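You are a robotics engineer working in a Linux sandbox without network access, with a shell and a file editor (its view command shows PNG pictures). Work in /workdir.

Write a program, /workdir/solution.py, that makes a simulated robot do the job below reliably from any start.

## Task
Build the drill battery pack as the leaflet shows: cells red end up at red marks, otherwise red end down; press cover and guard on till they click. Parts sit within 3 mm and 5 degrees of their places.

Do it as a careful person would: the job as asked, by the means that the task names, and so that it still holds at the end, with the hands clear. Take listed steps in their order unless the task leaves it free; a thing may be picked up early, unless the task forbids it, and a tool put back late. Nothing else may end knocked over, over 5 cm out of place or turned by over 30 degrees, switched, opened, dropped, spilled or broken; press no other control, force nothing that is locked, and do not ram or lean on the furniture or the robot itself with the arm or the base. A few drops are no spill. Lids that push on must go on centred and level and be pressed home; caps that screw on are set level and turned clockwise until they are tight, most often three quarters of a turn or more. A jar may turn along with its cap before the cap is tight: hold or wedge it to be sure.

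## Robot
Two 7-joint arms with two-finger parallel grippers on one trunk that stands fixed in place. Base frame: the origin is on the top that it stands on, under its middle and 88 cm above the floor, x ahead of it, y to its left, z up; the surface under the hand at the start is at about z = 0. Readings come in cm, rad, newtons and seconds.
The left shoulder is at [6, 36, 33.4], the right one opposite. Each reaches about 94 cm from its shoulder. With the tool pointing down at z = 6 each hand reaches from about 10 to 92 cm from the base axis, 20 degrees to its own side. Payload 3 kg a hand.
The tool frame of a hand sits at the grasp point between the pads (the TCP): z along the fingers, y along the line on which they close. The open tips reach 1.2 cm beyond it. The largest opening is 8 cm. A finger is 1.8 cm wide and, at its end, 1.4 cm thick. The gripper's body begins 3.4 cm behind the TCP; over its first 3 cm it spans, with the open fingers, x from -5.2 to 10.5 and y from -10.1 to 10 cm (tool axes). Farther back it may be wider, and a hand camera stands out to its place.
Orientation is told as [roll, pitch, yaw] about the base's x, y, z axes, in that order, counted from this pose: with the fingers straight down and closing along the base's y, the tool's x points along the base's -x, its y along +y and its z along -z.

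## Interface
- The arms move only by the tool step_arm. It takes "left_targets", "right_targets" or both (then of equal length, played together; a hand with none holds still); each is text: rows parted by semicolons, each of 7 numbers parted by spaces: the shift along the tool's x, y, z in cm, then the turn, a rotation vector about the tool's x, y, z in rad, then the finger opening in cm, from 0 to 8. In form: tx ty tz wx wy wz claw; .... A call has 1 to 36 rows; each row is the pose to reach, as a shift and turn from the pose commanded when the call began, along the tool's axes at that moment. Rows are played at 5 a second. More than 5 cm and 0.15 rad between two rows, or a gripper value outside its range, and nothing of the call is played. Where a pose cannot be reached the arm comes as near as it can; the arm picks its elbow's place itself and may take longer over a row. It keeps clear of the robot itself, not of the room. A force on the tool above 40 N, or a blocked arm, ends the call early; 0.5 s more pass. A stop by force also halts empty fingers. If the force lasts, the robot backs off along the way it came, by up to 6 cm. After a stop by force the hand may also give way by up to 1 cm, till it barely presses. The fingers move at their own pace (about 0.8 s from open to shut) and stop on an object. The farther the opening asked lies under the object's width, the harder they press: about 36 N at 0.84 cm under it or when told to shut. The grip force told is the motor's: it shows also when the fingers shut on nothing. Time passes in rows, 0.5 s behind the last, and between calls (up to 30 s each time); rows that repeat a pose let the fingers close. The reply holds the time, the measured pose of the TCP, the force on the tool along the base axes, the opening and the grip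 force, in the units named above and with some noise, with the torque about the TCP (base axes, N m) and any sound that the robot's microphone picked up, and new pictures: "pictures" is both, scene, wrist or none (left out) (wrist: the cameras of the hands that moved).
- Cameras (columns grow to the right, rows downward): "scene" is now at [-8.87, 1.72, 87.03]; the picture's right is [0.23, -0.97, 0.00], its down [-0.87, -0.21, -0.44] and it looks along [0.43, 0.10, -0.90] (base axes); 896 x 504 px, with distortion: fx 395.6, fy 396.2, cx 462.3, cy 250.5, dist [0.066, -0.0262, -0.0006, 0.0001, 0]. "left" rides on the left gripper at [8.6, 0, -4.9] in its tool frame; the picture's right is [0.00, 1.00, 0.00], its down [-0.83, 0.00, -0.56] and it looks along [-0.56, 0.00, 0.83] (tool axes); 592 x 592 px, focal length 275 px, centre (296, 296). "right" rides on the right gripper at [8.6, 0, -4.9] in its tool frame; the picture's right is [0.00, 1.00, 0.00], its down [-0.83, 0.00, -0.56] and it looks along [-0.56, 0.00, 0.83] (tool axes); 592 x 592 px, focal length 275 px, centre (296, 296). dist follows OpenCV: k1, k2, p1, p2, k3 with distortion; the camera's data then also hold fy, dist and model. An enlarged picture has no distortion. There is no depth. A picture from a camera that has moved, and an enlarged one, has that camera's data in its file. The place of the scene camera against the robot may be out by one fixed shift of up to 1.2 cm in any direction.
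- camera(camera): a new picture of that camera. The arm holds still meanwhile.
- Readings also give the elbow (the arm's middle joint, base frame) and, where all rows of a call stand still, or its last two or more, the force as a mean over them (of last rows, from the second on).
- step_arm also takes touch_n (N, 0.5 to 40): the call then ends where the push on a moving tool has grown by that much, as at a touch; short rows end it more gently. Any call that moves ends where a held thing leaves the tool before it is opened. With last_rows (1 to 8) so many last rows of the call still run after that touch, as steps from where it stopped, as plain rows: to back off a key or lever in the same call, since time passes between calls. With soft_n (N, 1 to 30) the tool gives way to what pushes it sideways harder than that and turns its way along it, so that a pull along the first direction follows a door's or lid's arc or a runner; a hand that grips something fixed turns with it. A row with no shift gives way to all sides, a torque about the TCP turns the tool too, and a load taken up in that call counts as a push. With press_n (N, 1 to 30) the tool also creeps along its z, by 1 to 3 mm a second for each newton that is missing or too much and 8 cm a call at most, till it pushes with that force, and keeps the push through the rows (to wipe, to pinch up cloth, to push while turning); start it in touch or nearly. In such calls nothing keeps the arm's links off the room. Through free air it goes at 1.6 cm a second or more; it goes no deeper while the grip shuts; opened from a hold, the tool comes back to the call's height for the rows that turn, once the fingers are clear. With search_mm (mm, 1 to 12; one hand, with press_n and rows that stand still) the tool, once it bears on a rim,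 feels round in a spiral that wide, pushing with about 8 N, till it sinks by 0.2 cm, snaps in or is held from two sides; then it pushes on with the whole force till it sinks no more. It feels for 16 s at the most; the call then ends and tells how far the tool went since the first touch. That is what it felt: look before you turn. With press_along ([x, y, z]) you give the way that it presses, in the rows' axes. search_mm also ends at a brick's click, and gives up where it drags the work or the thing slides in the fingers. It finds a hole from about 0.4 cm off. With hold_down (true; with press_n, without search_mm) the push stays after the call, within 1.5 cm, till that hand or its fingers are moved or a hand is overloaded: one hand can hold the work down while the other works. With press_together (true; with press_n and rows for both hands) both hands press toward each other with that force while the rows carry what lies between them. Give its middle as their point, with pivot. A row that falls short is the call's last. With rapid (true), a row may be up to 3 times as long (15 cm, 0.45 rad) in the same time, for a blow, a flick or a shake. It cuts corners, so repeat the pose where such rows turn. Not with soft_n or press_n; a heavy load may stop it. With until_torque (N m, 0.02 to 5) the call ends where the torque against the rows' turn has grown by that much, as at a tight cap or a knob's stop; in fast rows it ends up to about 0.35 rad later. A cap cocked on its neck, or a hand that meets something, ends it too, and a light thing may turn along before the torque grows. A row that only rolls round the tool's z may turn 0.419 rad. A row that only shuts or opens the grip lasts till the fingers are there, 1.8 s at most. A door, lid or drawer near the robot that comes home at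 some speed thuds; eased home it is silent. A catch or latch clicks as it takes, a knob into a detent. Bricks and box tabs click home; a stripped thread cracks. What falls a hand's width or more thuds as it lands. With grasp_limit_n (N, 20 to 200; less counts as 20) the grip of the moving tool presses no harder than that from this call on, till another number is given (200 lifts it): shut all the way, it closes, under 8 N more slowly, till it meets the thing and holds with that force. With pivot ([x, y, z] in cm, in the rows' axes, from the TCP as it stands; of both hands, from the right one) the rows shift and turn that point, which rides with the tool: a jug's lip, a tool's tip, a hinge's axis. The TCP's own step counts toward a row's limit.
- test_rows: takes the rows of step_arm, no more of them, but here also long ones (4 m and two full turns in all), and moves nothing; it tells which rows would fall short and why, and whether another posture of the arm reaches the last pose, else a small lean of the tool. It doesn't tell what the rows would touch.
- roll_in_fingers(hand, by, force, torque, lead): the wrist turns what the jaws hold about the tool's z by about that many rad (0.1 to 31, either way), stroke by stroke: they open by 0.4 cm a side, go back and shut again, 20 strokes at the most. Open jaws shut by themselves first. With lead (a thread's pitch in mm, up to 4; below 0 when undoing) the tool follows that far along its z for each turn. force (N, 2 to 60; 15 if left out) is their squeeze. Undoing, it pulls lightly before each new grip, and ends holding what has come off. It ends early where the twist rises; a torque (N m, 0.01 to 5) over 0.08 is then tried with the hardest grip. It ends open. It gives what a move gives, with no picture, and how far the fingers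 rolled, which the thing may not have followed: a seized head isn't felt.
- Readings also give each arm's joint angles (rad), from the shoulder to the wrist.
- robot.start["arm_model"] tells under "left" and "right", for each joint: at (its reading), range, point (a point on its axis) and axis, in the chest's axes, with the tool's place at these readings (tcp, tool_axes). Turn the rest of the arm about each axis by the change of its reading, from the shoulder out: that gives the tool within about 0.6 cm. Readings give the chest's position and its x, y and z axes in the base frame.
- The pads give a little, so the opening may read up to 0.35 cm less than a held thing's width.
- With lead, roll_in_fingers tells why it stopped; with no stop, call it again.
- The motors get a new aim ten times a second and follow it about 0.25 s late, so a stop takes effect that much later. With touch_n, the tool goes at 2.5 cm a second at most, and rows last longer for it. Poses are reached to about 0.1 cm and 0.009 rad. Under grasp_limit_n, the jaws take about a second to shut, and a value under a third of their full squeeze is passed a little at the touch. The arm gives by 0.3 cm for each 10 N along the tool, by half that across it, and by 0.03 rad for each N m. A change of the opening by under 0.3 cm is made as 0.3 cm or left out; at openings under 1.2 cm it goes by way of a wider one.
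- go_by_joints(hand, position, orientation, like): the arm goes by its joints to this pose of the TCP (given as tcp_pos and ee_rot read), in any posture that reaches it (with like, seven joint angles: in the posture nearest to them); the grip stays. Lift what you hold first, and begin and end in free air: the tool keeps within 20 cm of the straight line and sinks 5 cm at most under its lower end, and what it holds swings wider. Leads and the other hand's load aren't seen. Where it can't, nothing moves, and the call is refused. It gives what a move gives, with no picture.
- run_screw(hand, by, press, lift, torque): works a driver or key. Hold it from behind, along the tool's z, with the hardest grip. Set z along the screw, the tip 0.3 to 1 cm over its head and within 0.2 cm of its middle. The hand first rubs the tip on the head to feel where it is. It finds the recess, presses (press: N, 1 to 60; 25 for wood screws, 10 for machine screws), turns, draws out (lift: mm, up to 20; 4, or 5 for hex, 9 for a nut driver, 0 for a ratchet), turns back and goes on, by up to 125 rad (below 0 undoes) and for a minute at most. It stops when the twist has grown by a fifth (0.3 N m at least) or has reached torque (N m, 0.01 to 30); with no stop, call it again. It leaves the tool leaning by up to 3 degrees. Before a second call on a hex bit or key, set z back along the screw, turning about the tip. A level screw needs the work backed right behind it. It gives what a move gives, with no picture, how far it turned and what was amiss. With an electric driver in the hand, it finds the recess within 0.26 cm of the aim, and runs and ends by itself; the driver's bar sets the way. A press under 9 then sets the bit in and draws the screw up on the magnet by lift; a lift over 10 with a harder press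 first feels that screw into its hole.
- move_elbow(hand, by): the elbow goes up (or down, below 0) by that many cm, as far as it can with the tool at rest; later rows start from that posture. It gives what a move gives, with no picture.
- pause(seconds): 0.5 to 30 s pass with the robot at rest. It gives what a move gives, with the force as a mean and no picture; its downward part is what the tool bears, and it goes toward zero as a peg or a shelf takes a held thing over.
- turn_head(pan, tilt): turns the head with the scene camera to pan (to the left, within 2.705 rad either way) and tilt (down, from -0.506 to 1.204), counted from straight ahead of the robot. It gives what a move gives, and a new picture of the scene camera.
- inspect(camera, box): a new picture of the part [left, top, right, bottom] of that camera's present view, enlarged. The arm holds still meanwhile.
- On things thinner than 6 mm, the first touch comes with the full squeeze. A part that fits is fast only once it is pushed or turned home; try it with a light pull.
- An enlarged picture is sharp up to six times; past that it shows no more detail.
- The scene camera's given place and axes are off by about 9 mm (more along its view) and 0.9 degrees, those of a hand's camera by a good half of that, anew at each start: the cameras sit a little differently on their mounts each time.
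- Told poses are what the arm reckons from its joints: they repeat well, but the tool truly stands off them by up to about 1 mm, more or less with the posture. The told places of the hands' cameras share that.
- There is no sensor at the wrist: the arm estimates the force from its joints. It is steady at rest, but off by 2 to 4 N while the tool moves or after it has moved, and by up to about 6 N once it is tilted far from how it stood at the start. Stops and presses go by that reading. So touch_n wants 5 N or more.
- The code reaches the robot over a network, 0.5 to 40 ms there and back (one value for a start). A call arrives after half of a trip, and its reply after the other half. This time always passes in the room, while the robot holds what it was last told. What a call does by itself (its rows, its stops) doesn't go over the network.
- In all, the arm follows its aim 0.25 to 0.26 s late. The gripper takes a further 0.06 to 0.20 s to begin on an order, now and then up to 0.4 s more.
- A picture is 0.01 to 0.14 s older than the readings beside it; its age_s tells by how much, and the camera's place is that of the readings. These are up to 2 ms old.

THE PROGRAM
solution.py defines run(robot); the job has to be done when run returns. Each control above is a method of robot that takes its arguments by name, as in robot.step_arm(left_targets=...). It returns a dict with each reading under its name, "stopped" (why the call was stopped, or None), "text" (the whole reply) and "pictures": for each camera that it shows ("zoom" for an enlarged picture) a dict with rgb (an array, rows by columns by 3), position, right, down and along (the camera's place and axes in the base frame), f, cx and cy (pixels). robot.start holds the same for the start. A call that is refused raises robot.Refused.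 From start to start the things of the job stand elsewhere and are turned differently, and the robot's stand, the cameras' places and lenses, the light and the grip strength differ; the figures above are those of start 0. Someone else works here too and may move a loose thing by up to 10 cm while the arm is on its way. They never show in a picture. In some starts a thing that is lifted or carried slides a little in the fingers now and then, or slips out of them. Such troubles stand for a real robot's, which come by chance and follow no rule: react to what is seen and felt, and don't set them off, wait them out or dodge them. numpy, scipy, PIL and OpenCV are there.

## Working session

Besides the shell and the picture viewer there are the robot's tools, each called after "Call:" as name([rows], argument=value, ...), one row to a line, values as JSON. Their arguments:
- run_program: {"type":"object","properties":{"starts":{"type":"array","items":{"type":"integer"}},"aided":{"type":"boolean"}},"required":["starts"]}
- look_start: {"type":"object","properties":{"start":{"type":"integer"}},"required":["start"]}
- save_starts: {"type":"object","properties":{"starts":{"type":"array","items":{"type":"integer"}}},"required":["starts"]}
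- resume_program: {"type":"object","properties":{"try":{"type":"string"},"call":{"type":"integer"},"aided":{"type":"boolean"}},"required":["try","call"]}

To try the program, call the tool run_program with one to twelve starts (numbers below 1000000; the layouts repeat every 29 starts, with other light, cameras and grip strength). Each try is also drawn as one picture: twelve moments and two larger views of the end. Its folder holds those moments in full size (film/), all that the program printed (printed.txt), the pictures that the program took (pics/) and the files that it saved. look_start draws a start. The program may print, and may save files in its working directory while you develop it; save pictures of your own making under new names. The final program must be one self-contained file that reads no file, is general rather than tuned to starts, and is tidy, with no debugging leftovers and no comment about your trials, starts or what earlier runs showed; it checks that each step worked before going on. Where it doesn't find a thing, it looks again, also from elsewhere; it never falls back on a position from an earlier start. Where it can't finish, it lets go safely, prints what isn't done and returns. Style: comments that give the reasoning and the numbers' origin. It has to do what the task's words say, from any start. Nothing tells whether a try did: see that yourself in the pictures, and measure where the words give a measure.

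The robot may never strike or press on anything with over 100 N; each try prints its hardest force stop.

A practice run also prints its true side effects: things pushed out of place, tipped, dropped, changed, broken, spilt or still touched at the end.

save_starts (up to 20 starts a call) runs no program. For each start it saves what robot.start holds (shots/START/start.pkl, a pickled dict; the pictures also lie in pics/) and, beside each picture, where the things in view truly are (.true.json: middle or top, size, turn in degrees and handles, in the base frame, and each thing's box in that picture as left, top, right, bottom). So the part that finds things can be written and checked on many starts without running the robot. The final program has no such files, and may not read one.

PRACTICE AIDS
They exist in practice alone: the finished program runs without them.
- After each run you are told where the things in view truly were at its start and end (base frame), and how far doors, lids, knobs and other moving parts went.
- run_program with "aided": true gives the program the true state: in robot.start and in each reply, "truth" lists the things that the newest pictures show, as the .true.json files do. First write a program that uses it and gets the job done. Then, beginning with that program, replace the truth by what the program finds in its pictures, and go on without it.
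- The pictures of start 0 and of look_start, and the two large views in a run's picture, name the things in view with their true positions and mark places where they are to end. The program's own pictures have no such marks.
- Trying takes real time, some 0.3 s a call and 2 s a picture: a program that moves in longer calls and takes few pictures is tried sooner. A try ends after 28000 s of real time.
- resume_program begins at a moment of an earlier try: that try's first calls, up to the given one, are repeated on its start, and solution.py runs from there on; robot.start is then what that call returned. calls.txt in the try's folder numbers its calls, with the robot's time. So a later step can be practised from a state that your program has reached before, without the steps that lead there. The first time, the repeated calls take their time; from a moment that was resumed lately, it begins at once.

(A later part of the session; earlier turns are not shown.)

```bash
cd /workdir && cat src/c_scene.py
```

```text
# ---------------------------------------------------------------- finding the parts

CORNER, EXTENT = np.array([4.0, -46.0]), np.array([70.0, 116.0])    # the stretch of bench that the arms work on
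FAR_SIDE = 54                       # behind this x stand tall machines with levers, so swings stay short of it
COUNTS = {'cover': 1, 'plate': 1, 'guard': 1, 'cell': 10}
VOXEL = 0.3                         # fine enough to tell two cells apart that touch
HOLLOW = 1.25                       # rim over middle in brightness: 1 on the guard's closed side, 1.5 on its open one
# The turns with which a part can rest flat, each as well as its flipped twin.
RESTS = {'cell': [(0, 0, 0), (PI / 2, 0, 0)], 'guard': [(0, 0, 0), (PI / 2, 0, 0), (0, PI / 2, 0)],
         'plate': [(0, 0, 0)], 'cover': [(0, 0, 0)]}
# The spread of a fit in which a part may only slide and turn on its ground.
RESTING = [0.5, 0.5, 0.03, 0.004, 0.004, 0.15]


class Part:
    def __init__(self, kind, frame):
        self.kind, self.frame = kind, frame

    @property
    def upright(self):
        return abs(self.frame[2, 2]) > 0.97


def probes(kind, grow):
    """A few rings of points round a part's main body, this far outside its walls."""
    _, half, radius, low, high, _ = SHAPES[kind][0]
    heights = np.linspace(low + 0.2 * (high - low), high - 0.1, 2 if high - low < 2 else 3)
    return np.concatenate([rounded_box((0, 0), np.add(half, grow), max(radius + grow, 0), z, '', 0.6 * half[1])[0]
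                           for z in heights])


def middle(kind):
    """The middle of a part's main body, in its frame."""
    return shift(z=np.mean(SHAPES[kind][0][3:5]))


def find_lumps(masks, size):
    """The spots up to 9 over the bench at which the views' masks agree on a thing of this half size, and how well.

    A part is a small lump of its colour. Larger things of that colour fill its surroundings too.
    """
    shape = tuple(int(n) for n in EXTENT / VOXEL)
    sums = np.zeros((*shape, int(9 / VOXEL), 2), np.float32)
    for view, mask in masks.items():
        image = np.dstack([mask * view.open_part(), view.open_part()])
        for level in range(sums.shape[2]):
            sums[:, :, level] += view.to_grid(image, CORNER, VOXEL, shape, level * VOXEL)
    volume = sums[..., 0] / np.maximum(sums[..., 1], 2)     # one view alone proves nothing
    lumps = (ndimage.uniform_filter(volume, (int(1.4 * size[1] / VOXEL),) * 2 + (5,))
             - 0.8 * ndimage.uniform_filter(volume, int((2 * size[0] + 2.4) / VOXEL)))
    return np.argwhere(lumps > 0.3) * VOXEL + (*CORNER, 0), lumps[lumps > 0.3]


def contrast(masks, bodies, width):
    """How much more of the views' masks lies this far inside the silhouettes of convex point sets than outside."""
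    ways, total = np.array([way[:2, 0] for way in spun(np.eye(4), 12)]).T, 0
    for view, mask in masks.items():
        spots = view.project(bodies)
        corners = np.take_along_axis(spots, (spots @ ways).argmax(1)[..., None], 1)
        outline = np.concatenate([corners, (corners + np.roll(corners, 1, 1)) / 2], 1)
        distance = length(view.frame[:3, 3] - bodies[0, 0])
        out = unit(outline - outline.mean(1, keepdims=True)) * width * view.focal / distance
        total += (sample(mask, outline - out) - 0.7 * sample(mask, outline + out)).mean(1)
    return total


def shown(views, points, colour):
    """The share of these points that have the colour, in the views that hold them."""
    return np.concatenate([view.read(view.layer(colour), points) for view in views] + [[0]]).mean()


def ring(radius, z):
    return rounded_box((0, 0), (radius, radius), radius, z, '')[0]


def flipped(kind, frame):
    return frame @ middle(kind) @ turn(x=PI) @ inverse(middle(kind))


def redness(views, frame):
    """How red the end of a cell looks that its z points to."""
    return shown(views, apply(frame, ring(0.85, CELL_HALF - 0.3)), 'red')


def hollowness(views, frame):
    """How much brighter than its middle the rim of the guard's underside looks, or None if no view shows that side."""
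    rim, within = (apply(frame, rounded_box((0, 0), np.subtract(GUARD_HALF, inset), 0.1, 0, '')[0])
                   for inset in (0.15, 0.6))
    ratios = [np.median(view.colours(view.project(rim))[:, 0]) / np.median(view.colours(view.project(within))[:, 0] + 1)
              for view in views if unit(view.frame[:3, 3] - frame[:3, 3]) @ frame[:3, 2] < -0.35]
    return np.median(ratios) if ratios else None


def right_way(views, kind, frame):
    """A pose or its flipped twin, so that z points to a cell's red end, or to the guard's closed side."""
    upper, lower = sorted((frame, flipped(kind, frame)), key=lambda each: -each[2, 2])
    if kind == 'cell':                                  # of a standing cell only the upper end is sure to show
        return upper if redness(views, upper) > (0.4 if upper[2, 2] > 0.7 else redness(views, lower)) else lower
    if kind == 'guard':
        return max((upper, lower), key=lambda each: hollowness(views, each) or HOLLOW)
    return upper


def bare_wood(view, on_board, bench, board):
    """Where a picture shows the bench or the board, given their hues.

    Shade, glare and warm sunlight only scale a hue: the bench's by 0.75 to 2.1. Paper stays under 0.7.
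    """
    hue = view.hue()

    def like(reference, low, high):
        scale = hue @ reference / (reference @ reference)
        return (scale > low) & (scale < high) & (np.linalg.norm(hue - scale[..., None] * reference, axis=2) < 0.06)

    return like(bench, 0.72, 2.1) | on_board & like(board, 0.7, 1.22)


class Scene:
    """What is known of the bench: the case, the loose parts, and a height map of all other things."""

    GRAIN = 0.15
    LEVELS = np.r_[0.25:10:0.25, 10:18.1:1]             # close together where the hand passes

    def __init__(self, case):
        self.case, self.parts = case, []
        self.packed = {}                                # the parts that are in the pack, by step
        self.shape = tuple(int(n) for n in EXTENT / self.GRAIN)
        self.places = CORNER + self.GRAIN * np.indices(self.shape).transpose(1, 2, 0)
        self.free = np.tile(self.inside(BOARD, self.places), (len(self.LEVELS), 1, 1))    # the board holds only the job
        self.hues, self.others = None, None

    def inside(self, fitting, places, margin=0.0):
        (x0, x1), (y0, y1), _ = fitting
        x, y = np.moveaxis((np.asarray(places)[..., :2] - self.case[:2, 3]) @ self.case[:2, :2], -1, 0)
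        return (x > x0 - margin) & (x < x1 + margin) & (y > y0 - margin) & (y < y1 + margin)

    def floor(self, part):
        """The height under which a part's outline is hidden: cells stand in the tray's pockets."""
        return TRAY[2] + 0.4 if part.kind == 'cell' and part.upright and self.inside(TRAY, part.frame[:3, 3]) else -9

    def guess_pose(self, masks, kind, place, rest):
        """A rough pose for a part near a place, by a random search that narrows round by round.

        It rests flat in the given way, or with no rest given, anyhow and at any height.
        """
        random, prism, count = np.random.default_rng(0), SHAPES[kind][0], 200 if rest else 1000
        size, body = prism[1][0], apply(inverse(middle(kind)), hull_points(prism, np.eye(4))[::3])
        turns = (Rotation.from_rotvec(np.outer(random.uniform(-PI, PI, count), (0, 0, 1)))
                 * Rotation.from_rotvec(np.resize(rest or RESTS[kind], (count, 3))))
        places = place + random.normal(size=(count, 3)) * 0.3 * size
        frames = np.tile(np.eye(4), (count, 1, 1))
        # Standing or leaning, a cell may be down in a pocket.
        grounds = [BOARD] + [CASE] * bool(rest) + [TRAY] * bool(rest and (kind != 'cell' or any(rest)))
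        for noise in (0.6, 0.45, 0.3, 0.2, 0.15, 0.1):
            jolts = random.normal(size=(2, count, 3)) * noise
            turns = Rotation.from_rotvec(jolts[0] / size * (not rest, not rest, 1)) * turns
            frames[:, :3, :3], frames[:, :3, 3] = turns.as_matrix(), places + jolts[1]
            bodies = apply_all(frames, body)
            under = np.max([ground[2] * self.inside(ground, bodies, -0.3) for ground in grounds], 0)
            gaps = (bodies[..., 2] - under).min(1)
            frames[:, 2, 3] -= gaps if rest else np.minimum(gaps, 0)
            scores = contrast(masks, apply_all(frames, body), noise + 0.1)
            scores[np.linalg.norm(frames[:, :2, 3] - place[:2], axis=1) > 0.6 * size + 1] = 0   # that is a neighbour
            best = np.resize(np.argsort(-scores)[:count // 15], count)
            turns, places = turns[best], frames[best, :3, 3]
        return frames[best[0]] @ inverse(middle(kind))

    def settle(self, masks, kind, place):
        """Fits a part near a place. Returns the pose and the share of its outline that was found.

        A guess may be turned by a half or a quarter. Resting flat is preferred to leaning.
        """
        masks = {view: mask for view, mask in masks.items() if view.shows(view.project(place))}
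        views, best = list(masks), (None, -1)
        for rest in RESTS[kind] + [None]:
            if best[1] > (0.7 if rest else 0.78):
                continue
            needed = best[1] + 0.1 * (not rest)
            guess = right_way(views, kind, self.guess_pose(masks, kind, place, rest))
            for start in [guess] if kind == 'cell' else [guess, guess @ turn(z=PI / 2 if kind == 'guard' else PI)]:
                frame, share = fit_part(views, kind, start, RESTING if rest else [0.8] * 3 + [0.3] * 3,
                                        (0.7, 0.5, 0.35, 0.2, 0.12), floor=self.floor(Part(kind, start)))
                if share > max(needed, best[1]):
                    best = frame, share
        # Some corner of a larger thing may well match the outline in two views, but not in more.
        return right_way(views, kind, best[0]) if kind == 'guard' else best[0], best[1] - 0.2 * (len(views) < 3)

    def refit(self, view, part):
        """Fits a known part to one close view; what rests flat keeps its height."""
        flat = abs(part.frame[2, :3]).max() > 0.9998 or part.kind == 'cell' and abs(part.frame[2, 2]) < 0.02
        spread = RESTING if flat else [0.4, 0.4, 0.12, 0.04, 0.04, 0.1]
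        best = part.frame, 0.0
        for x, y in ((0, 0), (0.8, 0), (-0.8, 0), (0, 0.8), (0, -0.8)):     # a fit only draws in from 0.6
            if best[1] < 0.7:
                fit = fit_part([view], part.kind, shift(x, y) @ part.frame, spread, (0.6, 0.3, 0.15, 0.1),
                               floor=self.floor(part))
                best = max(best, fit, key=lambda each: each[1])
        return best

    def find(self, views, kind, count):
        """Adds up to count parts of this kind that the views show, the surest first."""
        if count <= 0:
            return
        _, size, _, _, _, colour = SHAPES[kind][0]
        marks = apply(self.case, block((-7, 7), (-1.1, 1.1), (0, 0), 20))       # their red and white are no cell's
        masks = {view: np.where(view.region(marks), view.layer('green'), view.layer(colour)) if kind == 'cell'
                 else view.layer(colour) for view in views}
        places, lumps = find_lumps(masks, size)

        def explain(frame):
            body, local = skin(kind, 0.8), apply(inverse(frame), places)
            lumps[((local > body.min(0) - 0.6) & (local < body.max(0) + 0.6)).all(-1)] = 0

        known, fits = [part.frame for part in [*self.parts, *self.packed.values()] if part.kind == kind], []
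        for frame in known:
            explain(frame)
        for _ in range(count + 12):
            if not lumps.any() or sum(share > 0.7 for _, share in fits) == count:
                break
            place = places[lumps.argmax()]
            lumps[np.linalg.norm((places - place) * (1, 1, 0.5), axis=-1) < size[1] + 0.3] = 0
            if kind == 'cell' and shown(views, place + probes(kind, 0) - (0, 0, 1.5), 'green') < 0.02:
                continue
            frame, share = self.settle(masks, kind, place)
            if kind == 'cell' and not (redness(views, frame) > 0.3 if frame[2, 2] > -0.7 else
                                       shown(views, apply(frame, ring(0.4, -CELL_HALF)), 'grey') > 0.4):
                continue                                # it shows neither its red end nor the contact on the other
            # By chance 0.3 of an outline lies on edges. Of a true one 0.8 does, or less where something hides it.
            new = all(length(frame[:3, 3] - other[:3, 3]) > 1.9 for other in known)
            if new and share > (0.45 if kind == 'cell' else 0.6):
                fits.append((frame, share))
                known.append(frame)
                explain(frame)
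        self.parts += [Part(kind, frame) for frame, _ in sorted(fits, key=lambda fit: -fit[1])[:count]]

    def carve(self, views):
        """Marks as free all the air that a camera has looked through, onto bare wood or a known part."""
        board = apply(at_height(self.case, BOARD_TOP), block(*BOARD[:2], (0, 0), 1))
        around = apply(at_height(self.case, 0), block(*np.add(BOARD[:2], (-6, 6)), (0, 0), 1))
        if self.hues is None:                           # most of the board, and of the strip round it, is bare
            self.hues = [np.median(np.concatenate([view.read(view.hue(), spots) for view in views]), axis=0)
                         for spots in (around[~self.inside(BOARD, around, 1)], board[~self.inside(TRAY, board)])]
        for view in views:
            clear = bare_wood(view, view.region(board) > 0, *self.hues)
            for part in self.parts:
                for prism in SHAPES[part.kind]:
                    clear |= (view.region(hull_points(prism, part.frame)) > 0) & (view.layer(prism[5]) > 0.3)
            # The majority decides: specks and seams are no things, and blurred edges are no wood.
            clear = cv2.medianBlur(np.uint8(clear), 5) * np.uint8(view.open_part())
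            for z, free in zip(self.LEVELS, self.free):
                free |= view.to_grid(clear, CORNER, self.GRAIN, self.shape, z) > 0
        tops = np.r_[0, self.LEVELS[:0:-1]]             # by the highest level that is filled, counted from above
        heights = np.where(self.free.all(0), 0, tops[np.argmin(self.free[::-1], axis=0)])
        # What fills the top level counts as shoulder high. If it is 6 broad and at the back, it is a tall machine.
        broad = cv2.morphologyEx(np.uint8(~self.free[-1]), cv2.MORPH_OPEN, np.ones((41, 41)))
        heights = np.where(self.free[-1], heights, np.where(broad * self.places[..., 0] > FAR_SIDE - 3, 99, 33))
        # Needles are no things either. The rest grows by a grain, as blur lets each view carve a little too much.
        self.others = cv2.dilate(cv2.erode(np.float32(heights), np.ones((5, 5))), np.ones((7, 7)))


@lru_cache(maxsize=None)
def skin(kind, gap):
    """Points all over a part's faces, about gap apart."""
    rings = []
    for x, half, radius, low, high, _ in SHAPES[kind]:
        walls = [(0, z) for z in np.linspace(low, high, int((high - low) / gap) + 2)]
        for inset, z in walls + list(product(np.arange(0, min(half), gap), (low, high))):
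            rings.append(rounded_box((x, 0), np.subtract(half, inset), max(radius - inset, 0), z, '', gap)[0])
    return np.concatenate(rings)


def finger_points(opening):
    """Points on the pads and on the links that slant outward behind them, in the tool frame."""
    slant = block((-1, 1), (1.4, 1.4), (-3.4, -0.5), 0.7)
    slant[:, 1] -= 0.55 * (slant[:, 2] + 0.5)
    one = np.r_[block((-0.9, 0.9), (0, 1.4), (-0.9, TIP), 0.7), slant] + (0, opening / 2, 0)
    return np.r_[one, one * (1, -1, 1)]


# The rest of the hand, measured in the other hand's pictures and by touch: the body's underside
# and walls, the box on its back, the camera on its bracket, and the flange.
HAND_POINTS = np.concatenate(
    [block((-1.9, 1.9), (-10.1, 10.1), (-3.4, -3.4), 0.8)]
    + [block((x, x), (-10.1, 10.1), (z, z), 1.0)
       for half, z in ((2.4, -5), (3.2, -8), (3.2, -10)) for x in (-half, half)]
    + [block((-5.2, -2), (-1.6, 1.6), (-4.4, -4.4), 0.8), block((-5.2, -5.2), (-1.6, 1.6), (-8, -4.4), 0.8),
       apply(pose(CAMERA_PLACE, CAMERA_AXES), block((-1.05, 1.05), (-1.05, 1.05), (-2.9, -0.7), 0.8)),
       block((3, 8), (0, 0), (-6, -6))]
    + [rounded_box((0, 0), (r, r), r, z, '', 1.5)[0] for r, z in ((4.5, -10.3), (8, -12.5), (8, -15))])


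class Chart:
    """The heights of everything on the bench, widened by a few margins.

    Nothing counts as open underneath, so a pose that is clear can be reached straight from above.
    """

    MARGINS = (0.15, 0.3, 0.6, 1.2, 2.1)

    def __init__(self, scene, lifted=()):
        self.grain, heights = scene.GRAIN, scene.others.copy()
        for fitting in (BOARD, TRAY, JIG):
            heights = np.maximum(heights, np.float32(fitting[2] * scene.inside(fitting, scene.places)))
        self.shape = heights.shape
        lying = [part for part in scene.parts if part not in lifted]
        for part in [Part('case', scene.case), *scene.packed.values(), *lying]:
            points = apply(part.frame, skin(part.kind, 0.1))
            np.maximum.at(heights.reshape(-1), self.index(points), np.float32(points[:, 2]))
        self.layers = []
        for more in np.diff(self.MARGINS, prepend=0):
            size = 2 * int(round(more / self.grain)) + 1
            heights = cv2.dilate(heights, cv2.getStructuringElement(cv2.MORPH_ELLIPSE, (size, size)))
            self.layers.append(heights.reshape(-1))

    def index(self, points):
        cells = np.int32((points[..., :2] - CORNER) / self.grain + 0.5)
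        rows, columns = self.shape
        return np.clip(cells[..., 0], 0, rows - 1) * columns + np.clip(cells[..., 1], 0, columns - 1)

    def room(self, points, headroom=0.8):
        """How many of the margins each set of points keeps: sideways, and times headroom upward."""
        index = self.index(points)
        return sum((points[..., 2] - layer[index]).min(-1) > 0.1 + headroom * margin
                   for layer, margin in zip(self.layers, self.MARGINS))
```

```bash
cd /workdir && cat src/d_arm.py
```

```text
# ---------------------------------------------------------------- the arms

LINK_SKIN = 6.5 * unit(block((-1, 1), (-1, 1), (-1, -0.01), 0.7))   # the links are about 13 cm thick
HAND_TOP = np.array([(0, 0, -20.7)])                # where the last axis passes the wrist, in the tool frame


def hanging(tool):
    return tool[..., 2, 2] < -0.6


def crossed(axis, vectors):
    """The cross product, several times quicker than numpy's for these sizes."""
    x, y, z = axis
    return vectors @ np.array([[0, z, -y], [-z, 0, x], [y, -x, 0]])


def twirled(vectors, axes, angles):
    """Vectors turned about one axis after another, each time by a whole array of angles."""
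    for axis, angle in zip(axes, angles):
        along = (vectors @ axis)[..., None] * axis
        vectors = along + np.cos(angle)[:, None] * (vectors - along) + np.sin(angle)[:, None] * crossed(axis, vectors)
    return vectors


def angle_about(axis, start, end):
    """The angle about an axis from one direction to another."""
    return np.arctan2((crossed(axis, start) * end).sum(-1), (start * end).sum(-1) - (start @ axis) * (end @ axis))


def two_turns(outer, inner, start, end, flip):
    """The angles about two square axes that bring start to end; flip picks one of two answers."""
    a, b = end @ outer, start @ inner
    c = flip * np.sqrt((end ** 2).sum(-1) - a ** 2 - b ** 2)
    halfway = a[..., None] * outer + np.asarray(b)[..., None] * inner + c[..., None] * crossed(outer, inner)
    return angle_about(outer, halfway, end), angle_about(inner, start, halfway)


class Arm:
    """One arm: its kinematics, its moves and its camera."""

    def __init__(self, robot, side):
        self.robot, self.side, self.camera = robot, side, Camera()
        model = robot.start['arm_model'][side]
        chest = pose(robot.start['chest position'], np.array(robot.start['chest axes']).T)
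        self.rest, (self.low, self.high) = np.array(model['at']), np.array(model['range']).T
        self.pivots, self.axes = apply(chest, model['point']), unit(np.array(model['axis']) @ chest[:3, :3].T)
        self.rest_tool = chest @ pose(model['tcp'], Rotation.from_matrix(np.array(model['tool_axes']).T).as_matrix())
        self.flange = apply(inverse(self.rest_tool), self.pivots[6])    # in the tool frame
        self.clicks = 0                                 # how many the microphone has heard in this arm's moves
        self.note(robot.start)
        self.aim, self.grip = self.tool, 8.0
        self.load = self.hold = self.first_hold = None  # the part in the fingers, how they hold it and how they took it
        self.case, self.parked = None, False            # the case's pose as this arm has measured it

    def note(self, reply):
        side = self.side
        axes = Rotation.from_euler('xyz', reply[side + '_ee_rot']).as_matrix() @ DOWN
        self.tool = pose(reply[side + '_tcp_pos'], axes)
        self.joints, self.opening = np.array(reply[side + '_joint angles']), reply[side + '_opening']
        self.reply = reply
        sounds = [line for line in reply['text'].split('\n') if line.startswith('heard')]
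        self.clicks += any('snap' in sound or 'click' in sound for sound in sounds)

    # -- kinematics

    def forward(self, joints):
        """Tool poses, joint pivots and joint axes for a batch of postures."""
        count = len(joints)
        spin, move = np.tile(np.eye(3), (count, 1, 1)), np.zeros((count, 3))
        pivots, axes = np.zeros((count, 7, 3)), np.zeros((count, 7, 3))
        for k, (pivot, axis) in enumerate(zip(self.pivots, self.axes)):
            pivots[:, k], axes[:, k] = spin @ pivot + move, spin @ axis
            spin = spin @ Rotation.from_rotvec(np.outer(joints[:, k] - self.rest[k], axis)).as_matrix()
            move = pivots[:, k] - spin @ pivot
        tools = np.tile(np.eye(4), (count, 1, 1))
        tools[:, :3, :3], tools[:, :3, 3] = spin @ self.rest_tool[:3, :3], spin @ self.rest_tool[:3, 3] + move
        return tools, pivots, axes

    def postures(self, goal):
        """All postures that reach a pose, in closed form, for every 0.04 rad of the last joint.

        Axes 1 to 3 meet in the shoulder and axes 5 and 6 in the wrist. So the distance between
        the two gives joint 4, the shoulder's bearing from the hand gives 5 and 6, and the turn
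        that is left gives 1 to 3.
        """
        axes, (shoulder, elbow, wrist, flange) = self.axes, self.pivots[[0, 3, 4, 6]]
        change = goal @ inverse(self.rest_tool)
        q7 = np.tile(np.arange(self.low[6], self.high[6], 0.04) - self.rest[6], 4)
        flips = np.repeat([[1, 1], [1, -1], [-1, 1], [-1, -1]], len(q7) // 4, axis=0).T
        seen = twirled(apply(inverse(change), shoulder) - flange, axes[6:], [q7]) + flange - wrist
        upper, lower = shoulder - elbow, wrist - elbow
        with np.errstate(invalid='ignore'):             # NaN marks what is out of reach
            bend = np.arccos((upper @ upper + lower @ lower - (seen ** 2).sum(1)) / (2 * length(upper) * length(lower)))
            now = angle_about(axes[3], upper, lower) % (2 * PI)
            q4 = 2 * PI - bend - now
            q5, q6 = two_turns(axes[4], axes[5], seen, twirled(upper, axes[3:], [-q4]) - lower, flips[0])
            second, third = twirled(axes[1:3, None], axes[3:], (-q4, -q5, -q6, -q7)) @ change[:3, :3].T
            q1, q2 = two_turns(axes[0], axes[1], axes[2], third, flips[1])
            q3 = angle_about(axes[2], axes[1], twirled(second, axes, (-q1, -q2)))
            joints = (np.c_[q1, q2, q3, q4, q5, q6, q7] + self.rest - self.low) % (2 * PI) + self.low
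            joints = joints[((joints > self.low + 0.04) & (joints < self.high - 0.04)).all(1)]
        # With the upper arm twisted round, swings go wide. With the wrist twisted round beyond a
        # hanging hand, the robot would soon meet its own body.
        joints = joints[(abs(joints[:, 2]) < 2.1) & ((abs(joints[:, 4]) < 1.6) | ~hanging(goal))]
        # Within 27 of the other arm's base, the robot keeps the elbow forward.
        if min(length(point[:2] - shoulder[:2] * (1, -1)) for point in (goal[:3, 3], *apply(goal, HAND_TOP))) < 27:
            joints = joints[joints[:, 2] * np.sign(shoulder[1]) < -0.2]
        return joints

    def strain(self, joints):
        """How far postures are from easy ones.

        Easy means elbow up, not stretched out, and 0.3 rad of room to every stop, for closer to
        a stop the arm starts to swing its elbow on its own. The last joint needs more, as it has
        to make up for any such swing.
        """
        _, q2, q3, q4, q5, _, _ = joints.T
        crowded = np.maximum(np.r_[[0.3] * 6, 0.55] - np.minimum(self.high - joints, joints - self.low), 0)
        return ((1.5 * np.sin(q2) * np.sin(q3)) ** 2 + (0.8 * q3) ** 2 + (0.4 * q5) ** 2
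                + (5 * np.maximum(1.1 - q4, 0)) ** 2 + ((8 * crowded) ** 2).sum(-1))

    def crowding(self, tools):
        """The costs of poses of the tool near an arm's base, where the robot keeps the hand off.

        By test_rows, the top of a hanging hand stays 29 from the axis of its own base and the rest
        of it 10. From the other base the forearm stays 22.5 and the hand 12. Each bound costs about 4.
        """
        own, other = self.pivots[0, :2], self.pivots[0, :2] * (1, -1)
        hand, top = apply_all(tools, HAND_POINTS)[..., :2], apply_all(tools, HAND_TOP)[..., :2]
        forearm = own + np.linspace(0.7, 1, 7)[:, None] * (top - own)
        gaps = np.array([np.linalg.norm(points - base, axis=2).min(1)
                         for points, base in ((top, own), (hand, own), (forearm, other), (hand, other))]).T
        costs = np.maximum(2 - (gaps - (29, 10, 22.5, 12)) / (1.5, 0.75, 1, 1), 0) ** 2
        return costs.sum(1) * hanging(tools)

    def porch(self, tool):
        """A low pose moved out to 24 from the nearer base, where the hand can rise past that arm's shoulder."""
        away = (tool[:3, 3] - abs(self.pivots[0]) * (1, np.sign(tool[1, 3]), 1)) * (1, 1, 0)
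        return shift(*unit(away) * max(24 - length(away), 0)) @ tool if tool[2, 3] < 24 else tool

    def posture(self, goal, near=None, chart=None):
        """The easiest posture for a pose, near a given one and clear of what the chart shows, or None."""
        choice = self.postures(goal)
        costs = self.strain(choice) + (0 if near is None else 3 * ((choice - near) ** 2).sum(1))
        choice = choice[np.argsort(costs)[:30]]
        if chart and len(choice):
            choice = choice[chart.room(self.link_points(choice)) > 1]
        return choice[0] if len(choice) else None

    def descent(self, goal, chart, limit):
        """The strain of coming straight down to a pose and, if that is under the limit, a posture to begin from.

        The way can be harder on the arm than its end. The arm follows it with the least motion, so
        it cannot be counted on to flip its wrist over, or to turn any joint by over 0.8 rad in 7 cm.
        """
        above = [shift(z=rise) @ tool for rise, tool in ((7, goal), (14, goal), (25, self.porch(goal)))]
        line = [self.posture(goal, self.posture(above[0]), chart)]
        for tool in above[:3 if goal[2, 3] < 20 else 1]:
            if line[-1] is not None and self.strain(np.array(line)).max() < limit:
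                line.append(self.posture(tool, line[-1]))
        if line[-1] is None:
            return np.inf, None
        strain = self.strain(np.array(line)).max() + (3 * max(abs(np.diff(line, axis=0)).max(initial=0) - 0.8, 0)) ** 2
        return strain, line[len(line) // 2] if strain < limit else None

    def link_points(self, joints):
        """Points under and beside the wrist, the housing behind the hand and the forearm, for a batch of postures."""
        tools, pivots, axes = self.forward(joints)
        elbow, wrist, flange = pivots[:, 3], pivots[:, 4], pivots[:, 6]
        middles = [flange, flange - 12 * tools[:, :3, 2], wrist, wrist + 6 * axes[:, 5], wrist - 6 * axes[:, 5]]
        middles += [wrist + share * (elbow - wrist) for share in (0.25, 0.5, 0.75)]
        return (np.stack(middles, 1)[:, :, None] + LINK_SKIN).reshape(len(joints), -1, 3)

    # -- moves

    def rows(self, goals, pace, hold=0):
        """Rows along straight lines through the goals, pace cm a row at most."""
        poses, last = [], self.aim
        for goal in goals:
            way = between(last, goal)
            count = max(1, int(np.ceil(max(length(way[:3]) / pace, length(way[3:]) / 0.13))))
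            poses += [last @ step(way * (k + 1) / count) for k in range(count)]
            last = goal
        return poses + [last] * hold

    def text(self, poses):
        return {self.side + '_targets': ';'.join(' '.join('%.4f' % v for v in (*between(self.aim, row), self.grip))
                                                 for row in poses)}

    def can_glide(self, *goals):
        return 'fall short' not in self.robot.test_rows(**self.text(goals))['text']

    def glide(self, *goals, pace=3.0, hold=0, **options):
        """Straight moves. Returns whether the tool got there without a stop."""
        poses = self.rows(goals, pace, hold)
        for first in range(0, len(poses), 36):
            part = poses[first:first + 36]
            self.note(self.robot.step_arm(**self.text(part), **options))
            lag = between(part[-1], self.tool)
            there, short = length(lag[:3]) < 0.2 and length(lag[3:]) < 0.015, 'out of reach' in self.reply['text']
            arrived = not self.reply['stopped'] and (there or not short)    # a last row that fell short may catch up
            # Rows count from the commanded pose, which is only known while the tool follows it.
            self.aim = part[-1] if arrived and there and not short else self.tool
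            if not arrived:
                return False
        return True

    def push(self, force, rows, **options):
        """Presses straight down for so many rows."""
        self.note(self.robot.step_arm(**self.text([self.aim] * rows), press_n=force,
                                      press_along=(-self.aim[2, :3]).tolist(), **options))
        self.aim = self.tool

        self.grip = opening
        self.glide(self.aim, hold=1)

    def swing(self, goal, joints):
        """A move by joints. Returns whether the tool got there, or None if the robot refused the move."""
        axes = goal[:3, :3] @ DOWN
        yaw = heading(axes)
        level = turn(z=-yaw)[:3, :3] @ axes
        angles = np.arctan2(-level[1, 2], level[1, 1]), np.arctan2(-level[2, 0], level[0, 0]), yaw
        try:
            self.note(self.robot.go_by_joints(hand=self.side, position=goal[:3, 3].tolist(), like=joints.tolist(),
                                              orientation=[float(angle) for angle in angles]))
        except self.robot.Refused:
            return None
        arrived = length(between(goal, self.tool)[:3]) < 0.3 and not self.reply['stopped']
        self.aim = goal if arrived else self.tool
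        return arrived

    def untwist(self):
        """Undoes the twist that straight moves may wind into the upper arm, and that no ordinary swing takes out.

        With the upper arm upright, joints 1 and 3 can turn against each other while the hand hangs
        almost still, 40 above the middle of the bench.
        """
        twist, roll = self.joints[[2, 6]]
        if abs(twist) <= 1.5:
            return
        for joints in ((0.8 - twist, 0, twist, 1.9, 0, 1.24, roll), (0.8, -0.3, 0, 2.2, 0, 1.24, roll)):
            joints = np.clip(joints, self.low + 0.1, self.high - 0.1)
            self.swing(self.forward(joints[None])[0][0], joints)

    def look(self, points=None):
        """A picture: the whole view, or enlarged to just hold these points."""
        if points is None:
            picture = self.robot.camera(camera=self.side)['pictures'][self.side]
        else:
            whole = self.robot.start['pictures'][self.side]
            size = whole['rgb'].shape[0]
            spots = View(whole, self.tool, self.opening, self.camera).project(points)
            half = int(np.clip(np.ptp(spots, axis=0).max() / 2 + 5, size / 8, size / 2))
            x, y = np.clip((spots.min(0) + spots.max(0)) / 2, half, size - half).astype(int).tolist()
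            box = [x - half, y - half, x + half, y + half]
            picture = self.robot.inspect(camera=self.side, box=box)['pictures']['zoom']
        return self.view(picture)

    def view(self, picture):
        # The camera's told axes have more digits than the tool's, so they give the tool's turn.
        axes = Rotation.from_matrix(np.array([picture['right'], picture['down'], picture['along']]).T).as_matrix()
        return View(picture, pose(self.tool[:3, 3], axes @ CAMERA_AXES.T), self.opening, self.camera)
```

```bash
cd /workdir && cat src/e_plan.py
```

```text
# ---------------------------------------------------------------- planning

# A way to hold a part: its pose in the tool frame, its width between the pads, how much wider the
# fingers open to take it, and a cost.
Hold = namedtuple('Hold', 'frame width gap cost')
Hold.opening = property(lambda hold: min(hold.width + hold.gap, 8))
# A pose of one arm for taking or leaving a part.
Stand = namedtuple('Stand', 'cost arm hold tool joints')
NOWHERE = Stand(np.inf, None, None, None, None)
# Which part to move, and the stands at which that begins and ends.
Route = namedtuple('Route', 'cost part pick place')

# Room for the fingertips along a cell: half its length, and less than stands out of a pocket.
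CELL_GRIP = 2.2
# Gaps. With the narrow one a finger fits between the two rows of cells, the loose one spans the
# guard's diagonal, and the full one opens the hand all the way.
NARROW, WIDE, LOOSE, FULL = 0.6, 1.4, 2.6, 8
PITCHES = (0, 0.25, -0.25, -0.35, 0.45, -0.45, -0.53, 0.65, 0.75)
# Costs for keeping none, one, two, ... of the chart's margins.
FINGER_COSTS = np.array([np.inf, 1.5, 0.6, 0.1, 0, 0])
HAND_COSTS = np.array([np.inf, 8, 3, 1, 0.3, 0])
HANDOVER_COST, DETOUR_COST, WORST_COST = 2.5, 3, 30
# A finger that pushes a part starts this far short of it, and moves it by once or twice the width
# of the box on the hand's back.
RUN_UP, SHOVES = 0.5, (3.5, 7.0)


def tip_depth(pitch):
    """How far the fingertips' lowest edge lies under the TCP, with 0.25 to spare."""
    return TIP * np.cos(pitch) + 0.9 * abs(np.sin(pitch)) + 0.25


def cell_hold(red_free, lean=0.0, offset=0.0, grip=CELL_GRIP):
    """A cell held by one end; the other end leans this far from the tool's z, away from the camera."""
    frame = turn(y=-lean) @ shift(offset, 0, CELL_HALF - grip + tip_depth(lean)) @ turn(x=0 if red_free else PI)
    return Hold(frame, 2 * CELL_R, WIDE, 0.0)


def box_of(guard):
    """The guard as a box on whichever face it lies: its middle in its own frame, z turned up, and its half size."""
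    axes = max((turn(x=x * PI / 2, y=y * PI / 2) for x, y in ((0, 0), (2, 0), (1, 0), (-1, 0), (0, 1), (0, -1))),
               key=lambda axes: (guard.frame @ axes)[2, 2])
    return middle('guard') @ axes, abs(axes[:3, :3].T) @ (*GUARD_HALF, GUARD_TOP / 2)


def box_hold(box, half, quarter, pitch=0.0, rise=0.0, back=0.0):
    """A box held from above, 2 deep at most. The grip may be higher, or set back to where the hand leans."""
    place = back * np.sign(pitch), 0, max(half[2] - 2, tip_depth(pitch) - half[2]) + rise
    return Hold(inverse(box @ turn(z=quarter * PI / 2) @ tool_pose(place, 0, pitch)), 2 * half[1 - quarter % 2], WIDE,
                4 * pitch ** 2 + 4 * rise + 2.5 * back)


def holds(part):
    """The ways to hold a part as it lies. Leaning gains reach and room; a deep grip outlasts a slide."""
    if part.kind == 'cell' and part.upright:
        ways = [cell_hold(part.frame[2, 2] < 0, lean)._replace(cost=4 * lean ** 2 + 2 * (lean < 0))
                for lean in (0, 0.25, -0.2, 0.45, -0.45, 0.65)]
    elif part.kind == 'cell':
        pitches, grips = (0, 0.15, 0.25, 0.32, 0.36, 0.4, 0.44, 0.6, 0.8), (2.6, CELL_GRIP, 1.9, 1.6)
        ways = [cell_hold(red_free, PI / 2 - pitch, tip_depth(pitch) - CELL_R + rise, grip)
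                ._replace(cost=2 * pitch ** 2 + 4 * rise + 2 * abs(CELL_GRIP - grip))
                for pitch, rise, grip, red_free in product(pitches, (0, 0.3, 0.5), grips, (False, True))]
    elif part.kind == 'guard':
        box, half = box_of(part)                        # on its side it is taken high, to be set down foot first
        ways = [box_hold(box, half, quarter, pitch, rise + 1.5 * (half[2] - GUARD_TOP / 2), back)
                for pitch, rise, back, quarter in product(PITCHES, (0, 0.35, 0.6), (0, 0.8, 1.5), range(4))
                if pitch or not back]
    else:
        x, half, _, low, high, _ = SHAPES[part.kind][-1]    # the tower or the chimney
        ways = [box_hold(shift(x, 0, (low + high) / 2), (*half, (high - low) / 2), quarter, pitch)
                for pitch, quarter in product(PITCHES, range(4))]
    sweepable = part.kind == 'guard' or part.kind == 'cell' and not part.upright
    extra = {NARROW: 3, LOOSE: 3, FULL: 4} if sweepable else {NARROW: 3}
    return ways + [way._replace(gap=gap, cost=way.cost + cost) for gap, cost in extra.items() for way in ways]


def alike(part, hold):
    """The poses as which a part can be taken from above with this hold, and their costs.

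    A cell looks the same in many. And fingers that are wide apart may come down askew or off to
    one side, where the hand has more room, since they turn and sweep a light part as they close.
    """
    ways = [(part.frame, 0)]
    if part.kind == 'cell' and part.upright:
        ways = [(frame, 0) for frame in spun(part.frame, 24)]
    elif part.kind == 'cell':
        level = part.frame @ turn(z=np.arctan2(-part.frame[2, 1], -part.frame[2, 0]))   # its x points down
        yaws = {LOOSE: (0.2, -0.2, 0.4, -0.4), FULL: (0, 0.08, -0.08, 0.16, -0.16)}.get(hold.gap, (0,))
        ways = [(level @ turn(x=yaw) @ turn(z=roll), 6 * yaw ** 2) for yaw in yaws for roll in (0, 0.08, -0.08)]
    elif part.kind == 'guard' and hold.gap >= LOOSE:    # far askew, it would jam on two corners and spring out later
        box = box_of(part)[0]
        now = part.frame @ box
        may_tip = hold.gap == FULL and now[2, 2] < 0.99     # it leans on an edge, and is swept
        ways = [(shift(*now[:3, 3]) @ turn(z=heading(now) + yaw) @ inverse(box), 24 * yaw ** 2 + 4 * may_tip)
                for yaw in np.linspace(-0.6, 0.6, 13)]
    if hold.gap == FULL:
        aside = ((hold.opening - hold.width) / 2 - RUN_UP) * hold.frame[1, :3]          # along the tool's y
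        ways = [(frame @ shift(*share * aside), cost) for frame, cost in ways for share in (0.6, -0.6, 1, -1)]
    return zip(*ways)


def stand_costs(tools, opening, chart):
    """The costs of poses of the tool for coming close to things."""
    return (FINGER_COSTS[chart.room(apply_all(tools, finger_points(opening)), 0)]
            + HAND_COSTS[chart.room(apply_all(tools, HAND_POINTS))])


def headroom(points, height, chart):
    """How many of the chart's margins stay clear straight above these points, from a height on."""
    return chart.room(np.maximum(points, (-np.inf, -np.inf, height)), 0)


def sidestep(tool, hold, kind, chart):
    """The level shift that takes a part, just raised, from under whatever hangs over it or the shut fingers."""
    load, hand = apply(tool @ hold.frame, skin(kind, 0.8)), apply(tool, HAND_POINTS)
    held = np.r_[load, apply(tool, finger_points(hold.width))]
    best, most = np.zeros(3), (headroom(held, load[:, 2].max(), chart), np.inf)
    for distance, way in product((1.2, 2.4, 3.6), spun(np.eye(4), 16)) if most[0] < 3 else ():
        move = distance * way[:3, 0]
        rooms = chart.room(held + move, 0), chart.room(hand + np.linspace(0, move, 7)[1:, None], 0).min()
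        if (min(rooms), max(rooms)) > most:
            best, most = move, (min(rooms), max(rooms))
    return best


def best_stand(arm, hold, frames, opening, chart, limit=WORST_COST, avoid=(), extras=0):
    """The cheapest clear and reachable pose with the held part at one of the frames, which may cost extras.

    Room is quick to look up and postures are slow to find, so the search goes in the order of
    room and ends where no later pose can gain 0.4 on the best one.
    """
    tools = np.reshape(frames, (-1, 4, 4)) @ inverse(hold.frame)
    span = np.linalg.norm(apply_all(tools, arm.flange[None])[:, 0] - arm.pivots[0], axis=1)
    possible = (span < 86) & (tools[:, 2, 2] < 0.9)     # stretched out, the arm spans 86 to its flange
    tools, span = tools[possible], span[possible]
    if not len(tools):
        return NOWHERE
    costs = (stand_costs(tools, opening, chart) + arm.crowding(tools)
             + np.broadcast_to(extras, possible.shape)[possible]
             + 4 * np.maximum(tools[:, 2, 2], 0)                                # pointing up, the wrist hangs low
             + 0.1 * (1 - tools[:, :3, 0] @ arm.aim[:3, 0]))                    # a short turn is quicker
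    for side, tried in avoid:                           # after a failure, another turn of the hand, then the other arm
        if side == arm.side:
            costs += 5 * (np.linalg.norm((tools - tried) * (5, 5, 5, 1), axis=(1, 2)) < 2.5)
            costs += 2 * (np.linalg.norm(tools[:, :3, 3] - tried[:3, 3], axis=1) < 4)
    best = NOWHERE
    for k in np.argsort(costs + 0.01 * abs(span - 50)):
        if costs[k] + 0.4 > min(best.cost, limit):
            break
        strain, joints = arm.descent(tools[k], chart, min(best.cost, limit) - costs[k])
        if joints is not None:
            best = Stand(costs[k] + strain, arm, hold, tools[k], joints)
    return best


def bare_stand(arms, tools, opening, chart, avoid=()):
    """The cheapest of these poses for either empty hand."""
    return min((best_stand(arm, Hold(np.eye(4), opening, 0, 0), tools, opening, chart, avoid=avoid) for arm in arms),
               key=lambda stand: stand.cost)


def free_end(kind, hold):
    """1 if a held part's z points away from the hand, else -1."""
    return np.sign(hold.frame[:3, 2] @ (hold.frame @ middle(kind))[:3, 3])


def other_end(kind, hold):
    """How the second hand holds a part that it has taken by the free end.

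    On the guard it has the other two sides. On a cell 0.4 is left between the hands' fingertips.
    """
    if kind == 'guard':
        return box_hold(middle(kind), (*GUARD_HALF, GUARD_TOP / 2), int(abs(hold.frame[1, 1]) > 0.7))
    way = free_end(kind, hold)
    tips = way * apply(inverse(hold.frame), [(-0.9, 0, TIP), (0.9, 0, TIP)])[:, 2]
    return cell_hold(way < 0, grip=min(CELL_GRIP, CELL_HALF - tips.max() - 0.15))


def best_route(arms, scene, parts, goals, avoid, limit=WORST_COST, exact=True):
    """The cheapest route of one of the parts to one of the goals, or None.

    If the two stands are of different arms, the part changes hands in between, which turns it over.
    """
    chart, best, places = Chart(scene), None, {}

    def place_for(arm, hold):
        key = arm.side, hold.frame.round(3).tobytes()
        if key not in places:
            places[key] = best_stand(arm, hold, goals, hold.width + NARROW / 2, chart)
        return places[key]

    def serves(part, hold):
        # The guard is too small to show its lean in the fingers, so for the pack it is taken level, square and centred.
        return not exact or part.kind != 'guard' or (part.frame[2, 2] > 0.997 and hold.gap < LOOSE
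                                                     and length(inverse(hold.frame)[:2, 3]) < 0.1)

    def changes_hands(part):
        return (False, True) if part.kind == 'cell' else (part.kind == 'guard' and part.frame[2, 2] < -0.7,)

    parts = sorted(parts, key=lambda part: length(part.frame[:2, 3] - scene.case[:2, 3]))
    options = [(hold.cost + HANDOVER_COST * (giver is not taker), part, hold, giver, taker)
               for part in parts for hold in holds(part) for giver, taker in product(arms, arms)
               if serves(part, hold) and (giver is not taker) in changes_hands(part)]
    for cost, part, hold, giver, taker in sorted(options, key=lambda option: option[0]):
        if cost + 0.4 > limit:
            break
        place = place_for(taker, hold if giver is taker else other_end(part.kind, hold))
        cost += place.cost
        if cost + 0.4 < limit:
            frames, extras = alike(part, hold)
            pick = best_stand(giver, hold, frames, hold.opening, chart, limit - cost, avoid, np.array(extras))
            if pick.arm:
                limit = cost + pick.cost
                best = Route(limit, part, pick, place)
    return best


def shoves(arms, scene, part, avoid):
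    """The stands from which one finger of the open hand can push a part aside, each with the way it goes.

    The hand is then off to one side, and higher than in a grip, the more so as it rolls onto that
    finger. So it keeps clear of what hangs over the part.
    """
    if part.kind in ('plate', 'cover') or part.kind == 'cell' and part.upright:
        return []
    chart, found = Chart(scene, [part]), []
    centre = (part.frame @ middle(part.kind))[:3, 3]
    for way in spun(shift(*centre) @ turn(z=heading(scene.case)), 12):      # the push goes along its y
        body = apply(inverse(way) @ part.frame, skin(part.kind, 0.8))
        # The fingertip's lowest corner pushes, best low down and at the part's middle. A finger's
        # face lies 4 from the hand's middle, and its back 5.4.
        options = list(product((0, 0.8, -0.8), (-0.5, -0.15, 0.2), ((4, 0), (4, 0.3), (-5.4, 0)), (0, PI), PITCHES))
        tools = np.array([way @ shift(x, body[:, 1].min() - RUN_UP, z) @ turn(x=roll)
                          @ tool_pose((0, face, 0), yaw, pitch) @ shift(0.9 * np.sign(pitch), 0, -TIP)
                          for x, z, (face, roll), yaw, pitch in options])
        costs, worst = np.array([0.5 * abs(x) + z + 0.5 + 2 * roll for x, z, (_, roll), _, _ in options]), 0
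        for distance in np.arange(0, RUN_UP + max(SHOVES) + 0.1, 0.5):
            moved = shift(*distance * way[:3, 1])
            worst = np.maximum(worst, stand_costs(moved @ tools, 8, chart))
            if distance - RUN_UP in SHOVES and chart.room(apply(moved @ way, 0.5 * body), 0):   # room for the part too
                least = (costs + worst).min()
                stand = bare_stand(arms, tools[costs + worst < least + 0.5], 8, chart, avoid)
                if stand.arm:
                    found.append((stand._replace(cost=max(stand.cost, least)), (distance - RUN_UP) * way[:3, 1]))
    return found


def meetings(giver, taker, chart):
    """Pairs of stands, the easiest first, at which the taker has the free end of the giver's load."""
    hold = other_end(giver.load.kind, giver.hold)
    body = cKDTree(apply(inverse(giver.hold.frame), HAND_POINTS))
    rolls = [roll for roll in (0, PI)                   # the hands stay 1.5 cm apart
             if body.query(apply(turn(z=roll) @ inverse(hold.frame), HAND_POINTS))[0].min() > 1.5]
    # The free end points across to the taker's side, midway between the two arms.
    across = np.sign(taker.pivots[0, 1]) * free_end(giver.load.kind, giver.hold)
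    found = []
    for slope, slant, (x, z) in product((0, 0.5, -0.5), (0, 0.5, -0.5), ((38, 30), (34, 32))):
        if sum(give.cost + take.cost < 2.5 for give, take in found) > 3:
            break
        for frame in spun(shift(x, 0, z) @ turn(z=slant) @ turn(x=slope - across * PI / 2), 8):
            give = best_stand(giver, giver.hold, [frame], 4, chart, 5)
            if give.arm:
                take = best_stand(taker, hold, [frame @ turn(z=roll) for roll in rolls], 4, chart, 5)
                if take.arm:
                    found.append((give, take))
    return sorted(found, key=lambda pair: pair[0].cost + pair[1].cost)


def free_spots(arms, scene, part, anyhow=False):
    """Poses for a part on level wood, where a hand can take it again: fit for use, or else anyhow."""
    chart = Chart(scene, [part])
    grid = apply(at_height(scene.case, 0), block((-40, 44), (-6, 22), (0, 0), 1.5))
    axes = turn(z=heading(scene.case))
    half = np.add(SHAPES[part.kind][0][1], 0.5 if part.kind in ('plate', 'cover') else 1.3)
    plan = grid[:, None] + apply(axes, block((-half[0], half[0]), (-half[1], half[1]), (0.3, 0.3), 0.8))
    on_board = scene.inside(BOARD, plan)
    grid[:, 2] = BOARD_TOP * on_board.any(1)
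    plan[..., 2] += grid[:, 2:]
    grid = grid[(chart.room(plan, 0) > 1) & (on_board.all(1) == on_board.any(1))]
    turns = [np.array([shift(*spot) for spot in grid]) @ way @ tool_pose((0, 0, tip_depth(0))) for way in spun(axes, 4)]
    costs = np.minimum([stand_costs(tools, 5, chart) + np.min([arm.crowding(tools) for arm in arms], 0)
                        for tools in turns], 3)
    # The best turn of the hand counts most. Among equal spots, the one midway between the arms wins.
    costs = 3 * costs.min(0) + costs.sum(0) + np.linalg.norm(grid[:, :2] - (36, 5), axis=1) / 15
    spots = []
    for spot in grid[np.argsort(costs)]:
        if len(spots) < 4 and all(length(spot - other) > 5 for other in spots):
            spots.append(spot)
    rests = [turn()]
    if part.kind == 'cell':
        rests += [turn(x=PI)] + [turn(y=PI / 2)] * anyhow
    elif part.kind == 'guard' and abs(part.frame[2, 2]) < 0.7:  # from its side it is stood on one edge, and falls flat
        rests = [way @ turn(x=0.6) @ inverse(way) for way in spun(turn(), 4)]
    elif part.kind == 'guard' and anyhow:
        rests += [turn(x=PI)]
    rests = [shift(z=-apply(rest, skin(part.kind, 0.8))[:, 2].min()) @ rest for rest in rests]
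    return [frame @ rest for spot in spots for rest in rests
            for frame in spun(shift(*spot) @ axes, 12 if part.kind in ('cell', 'guard') else 2)]
```

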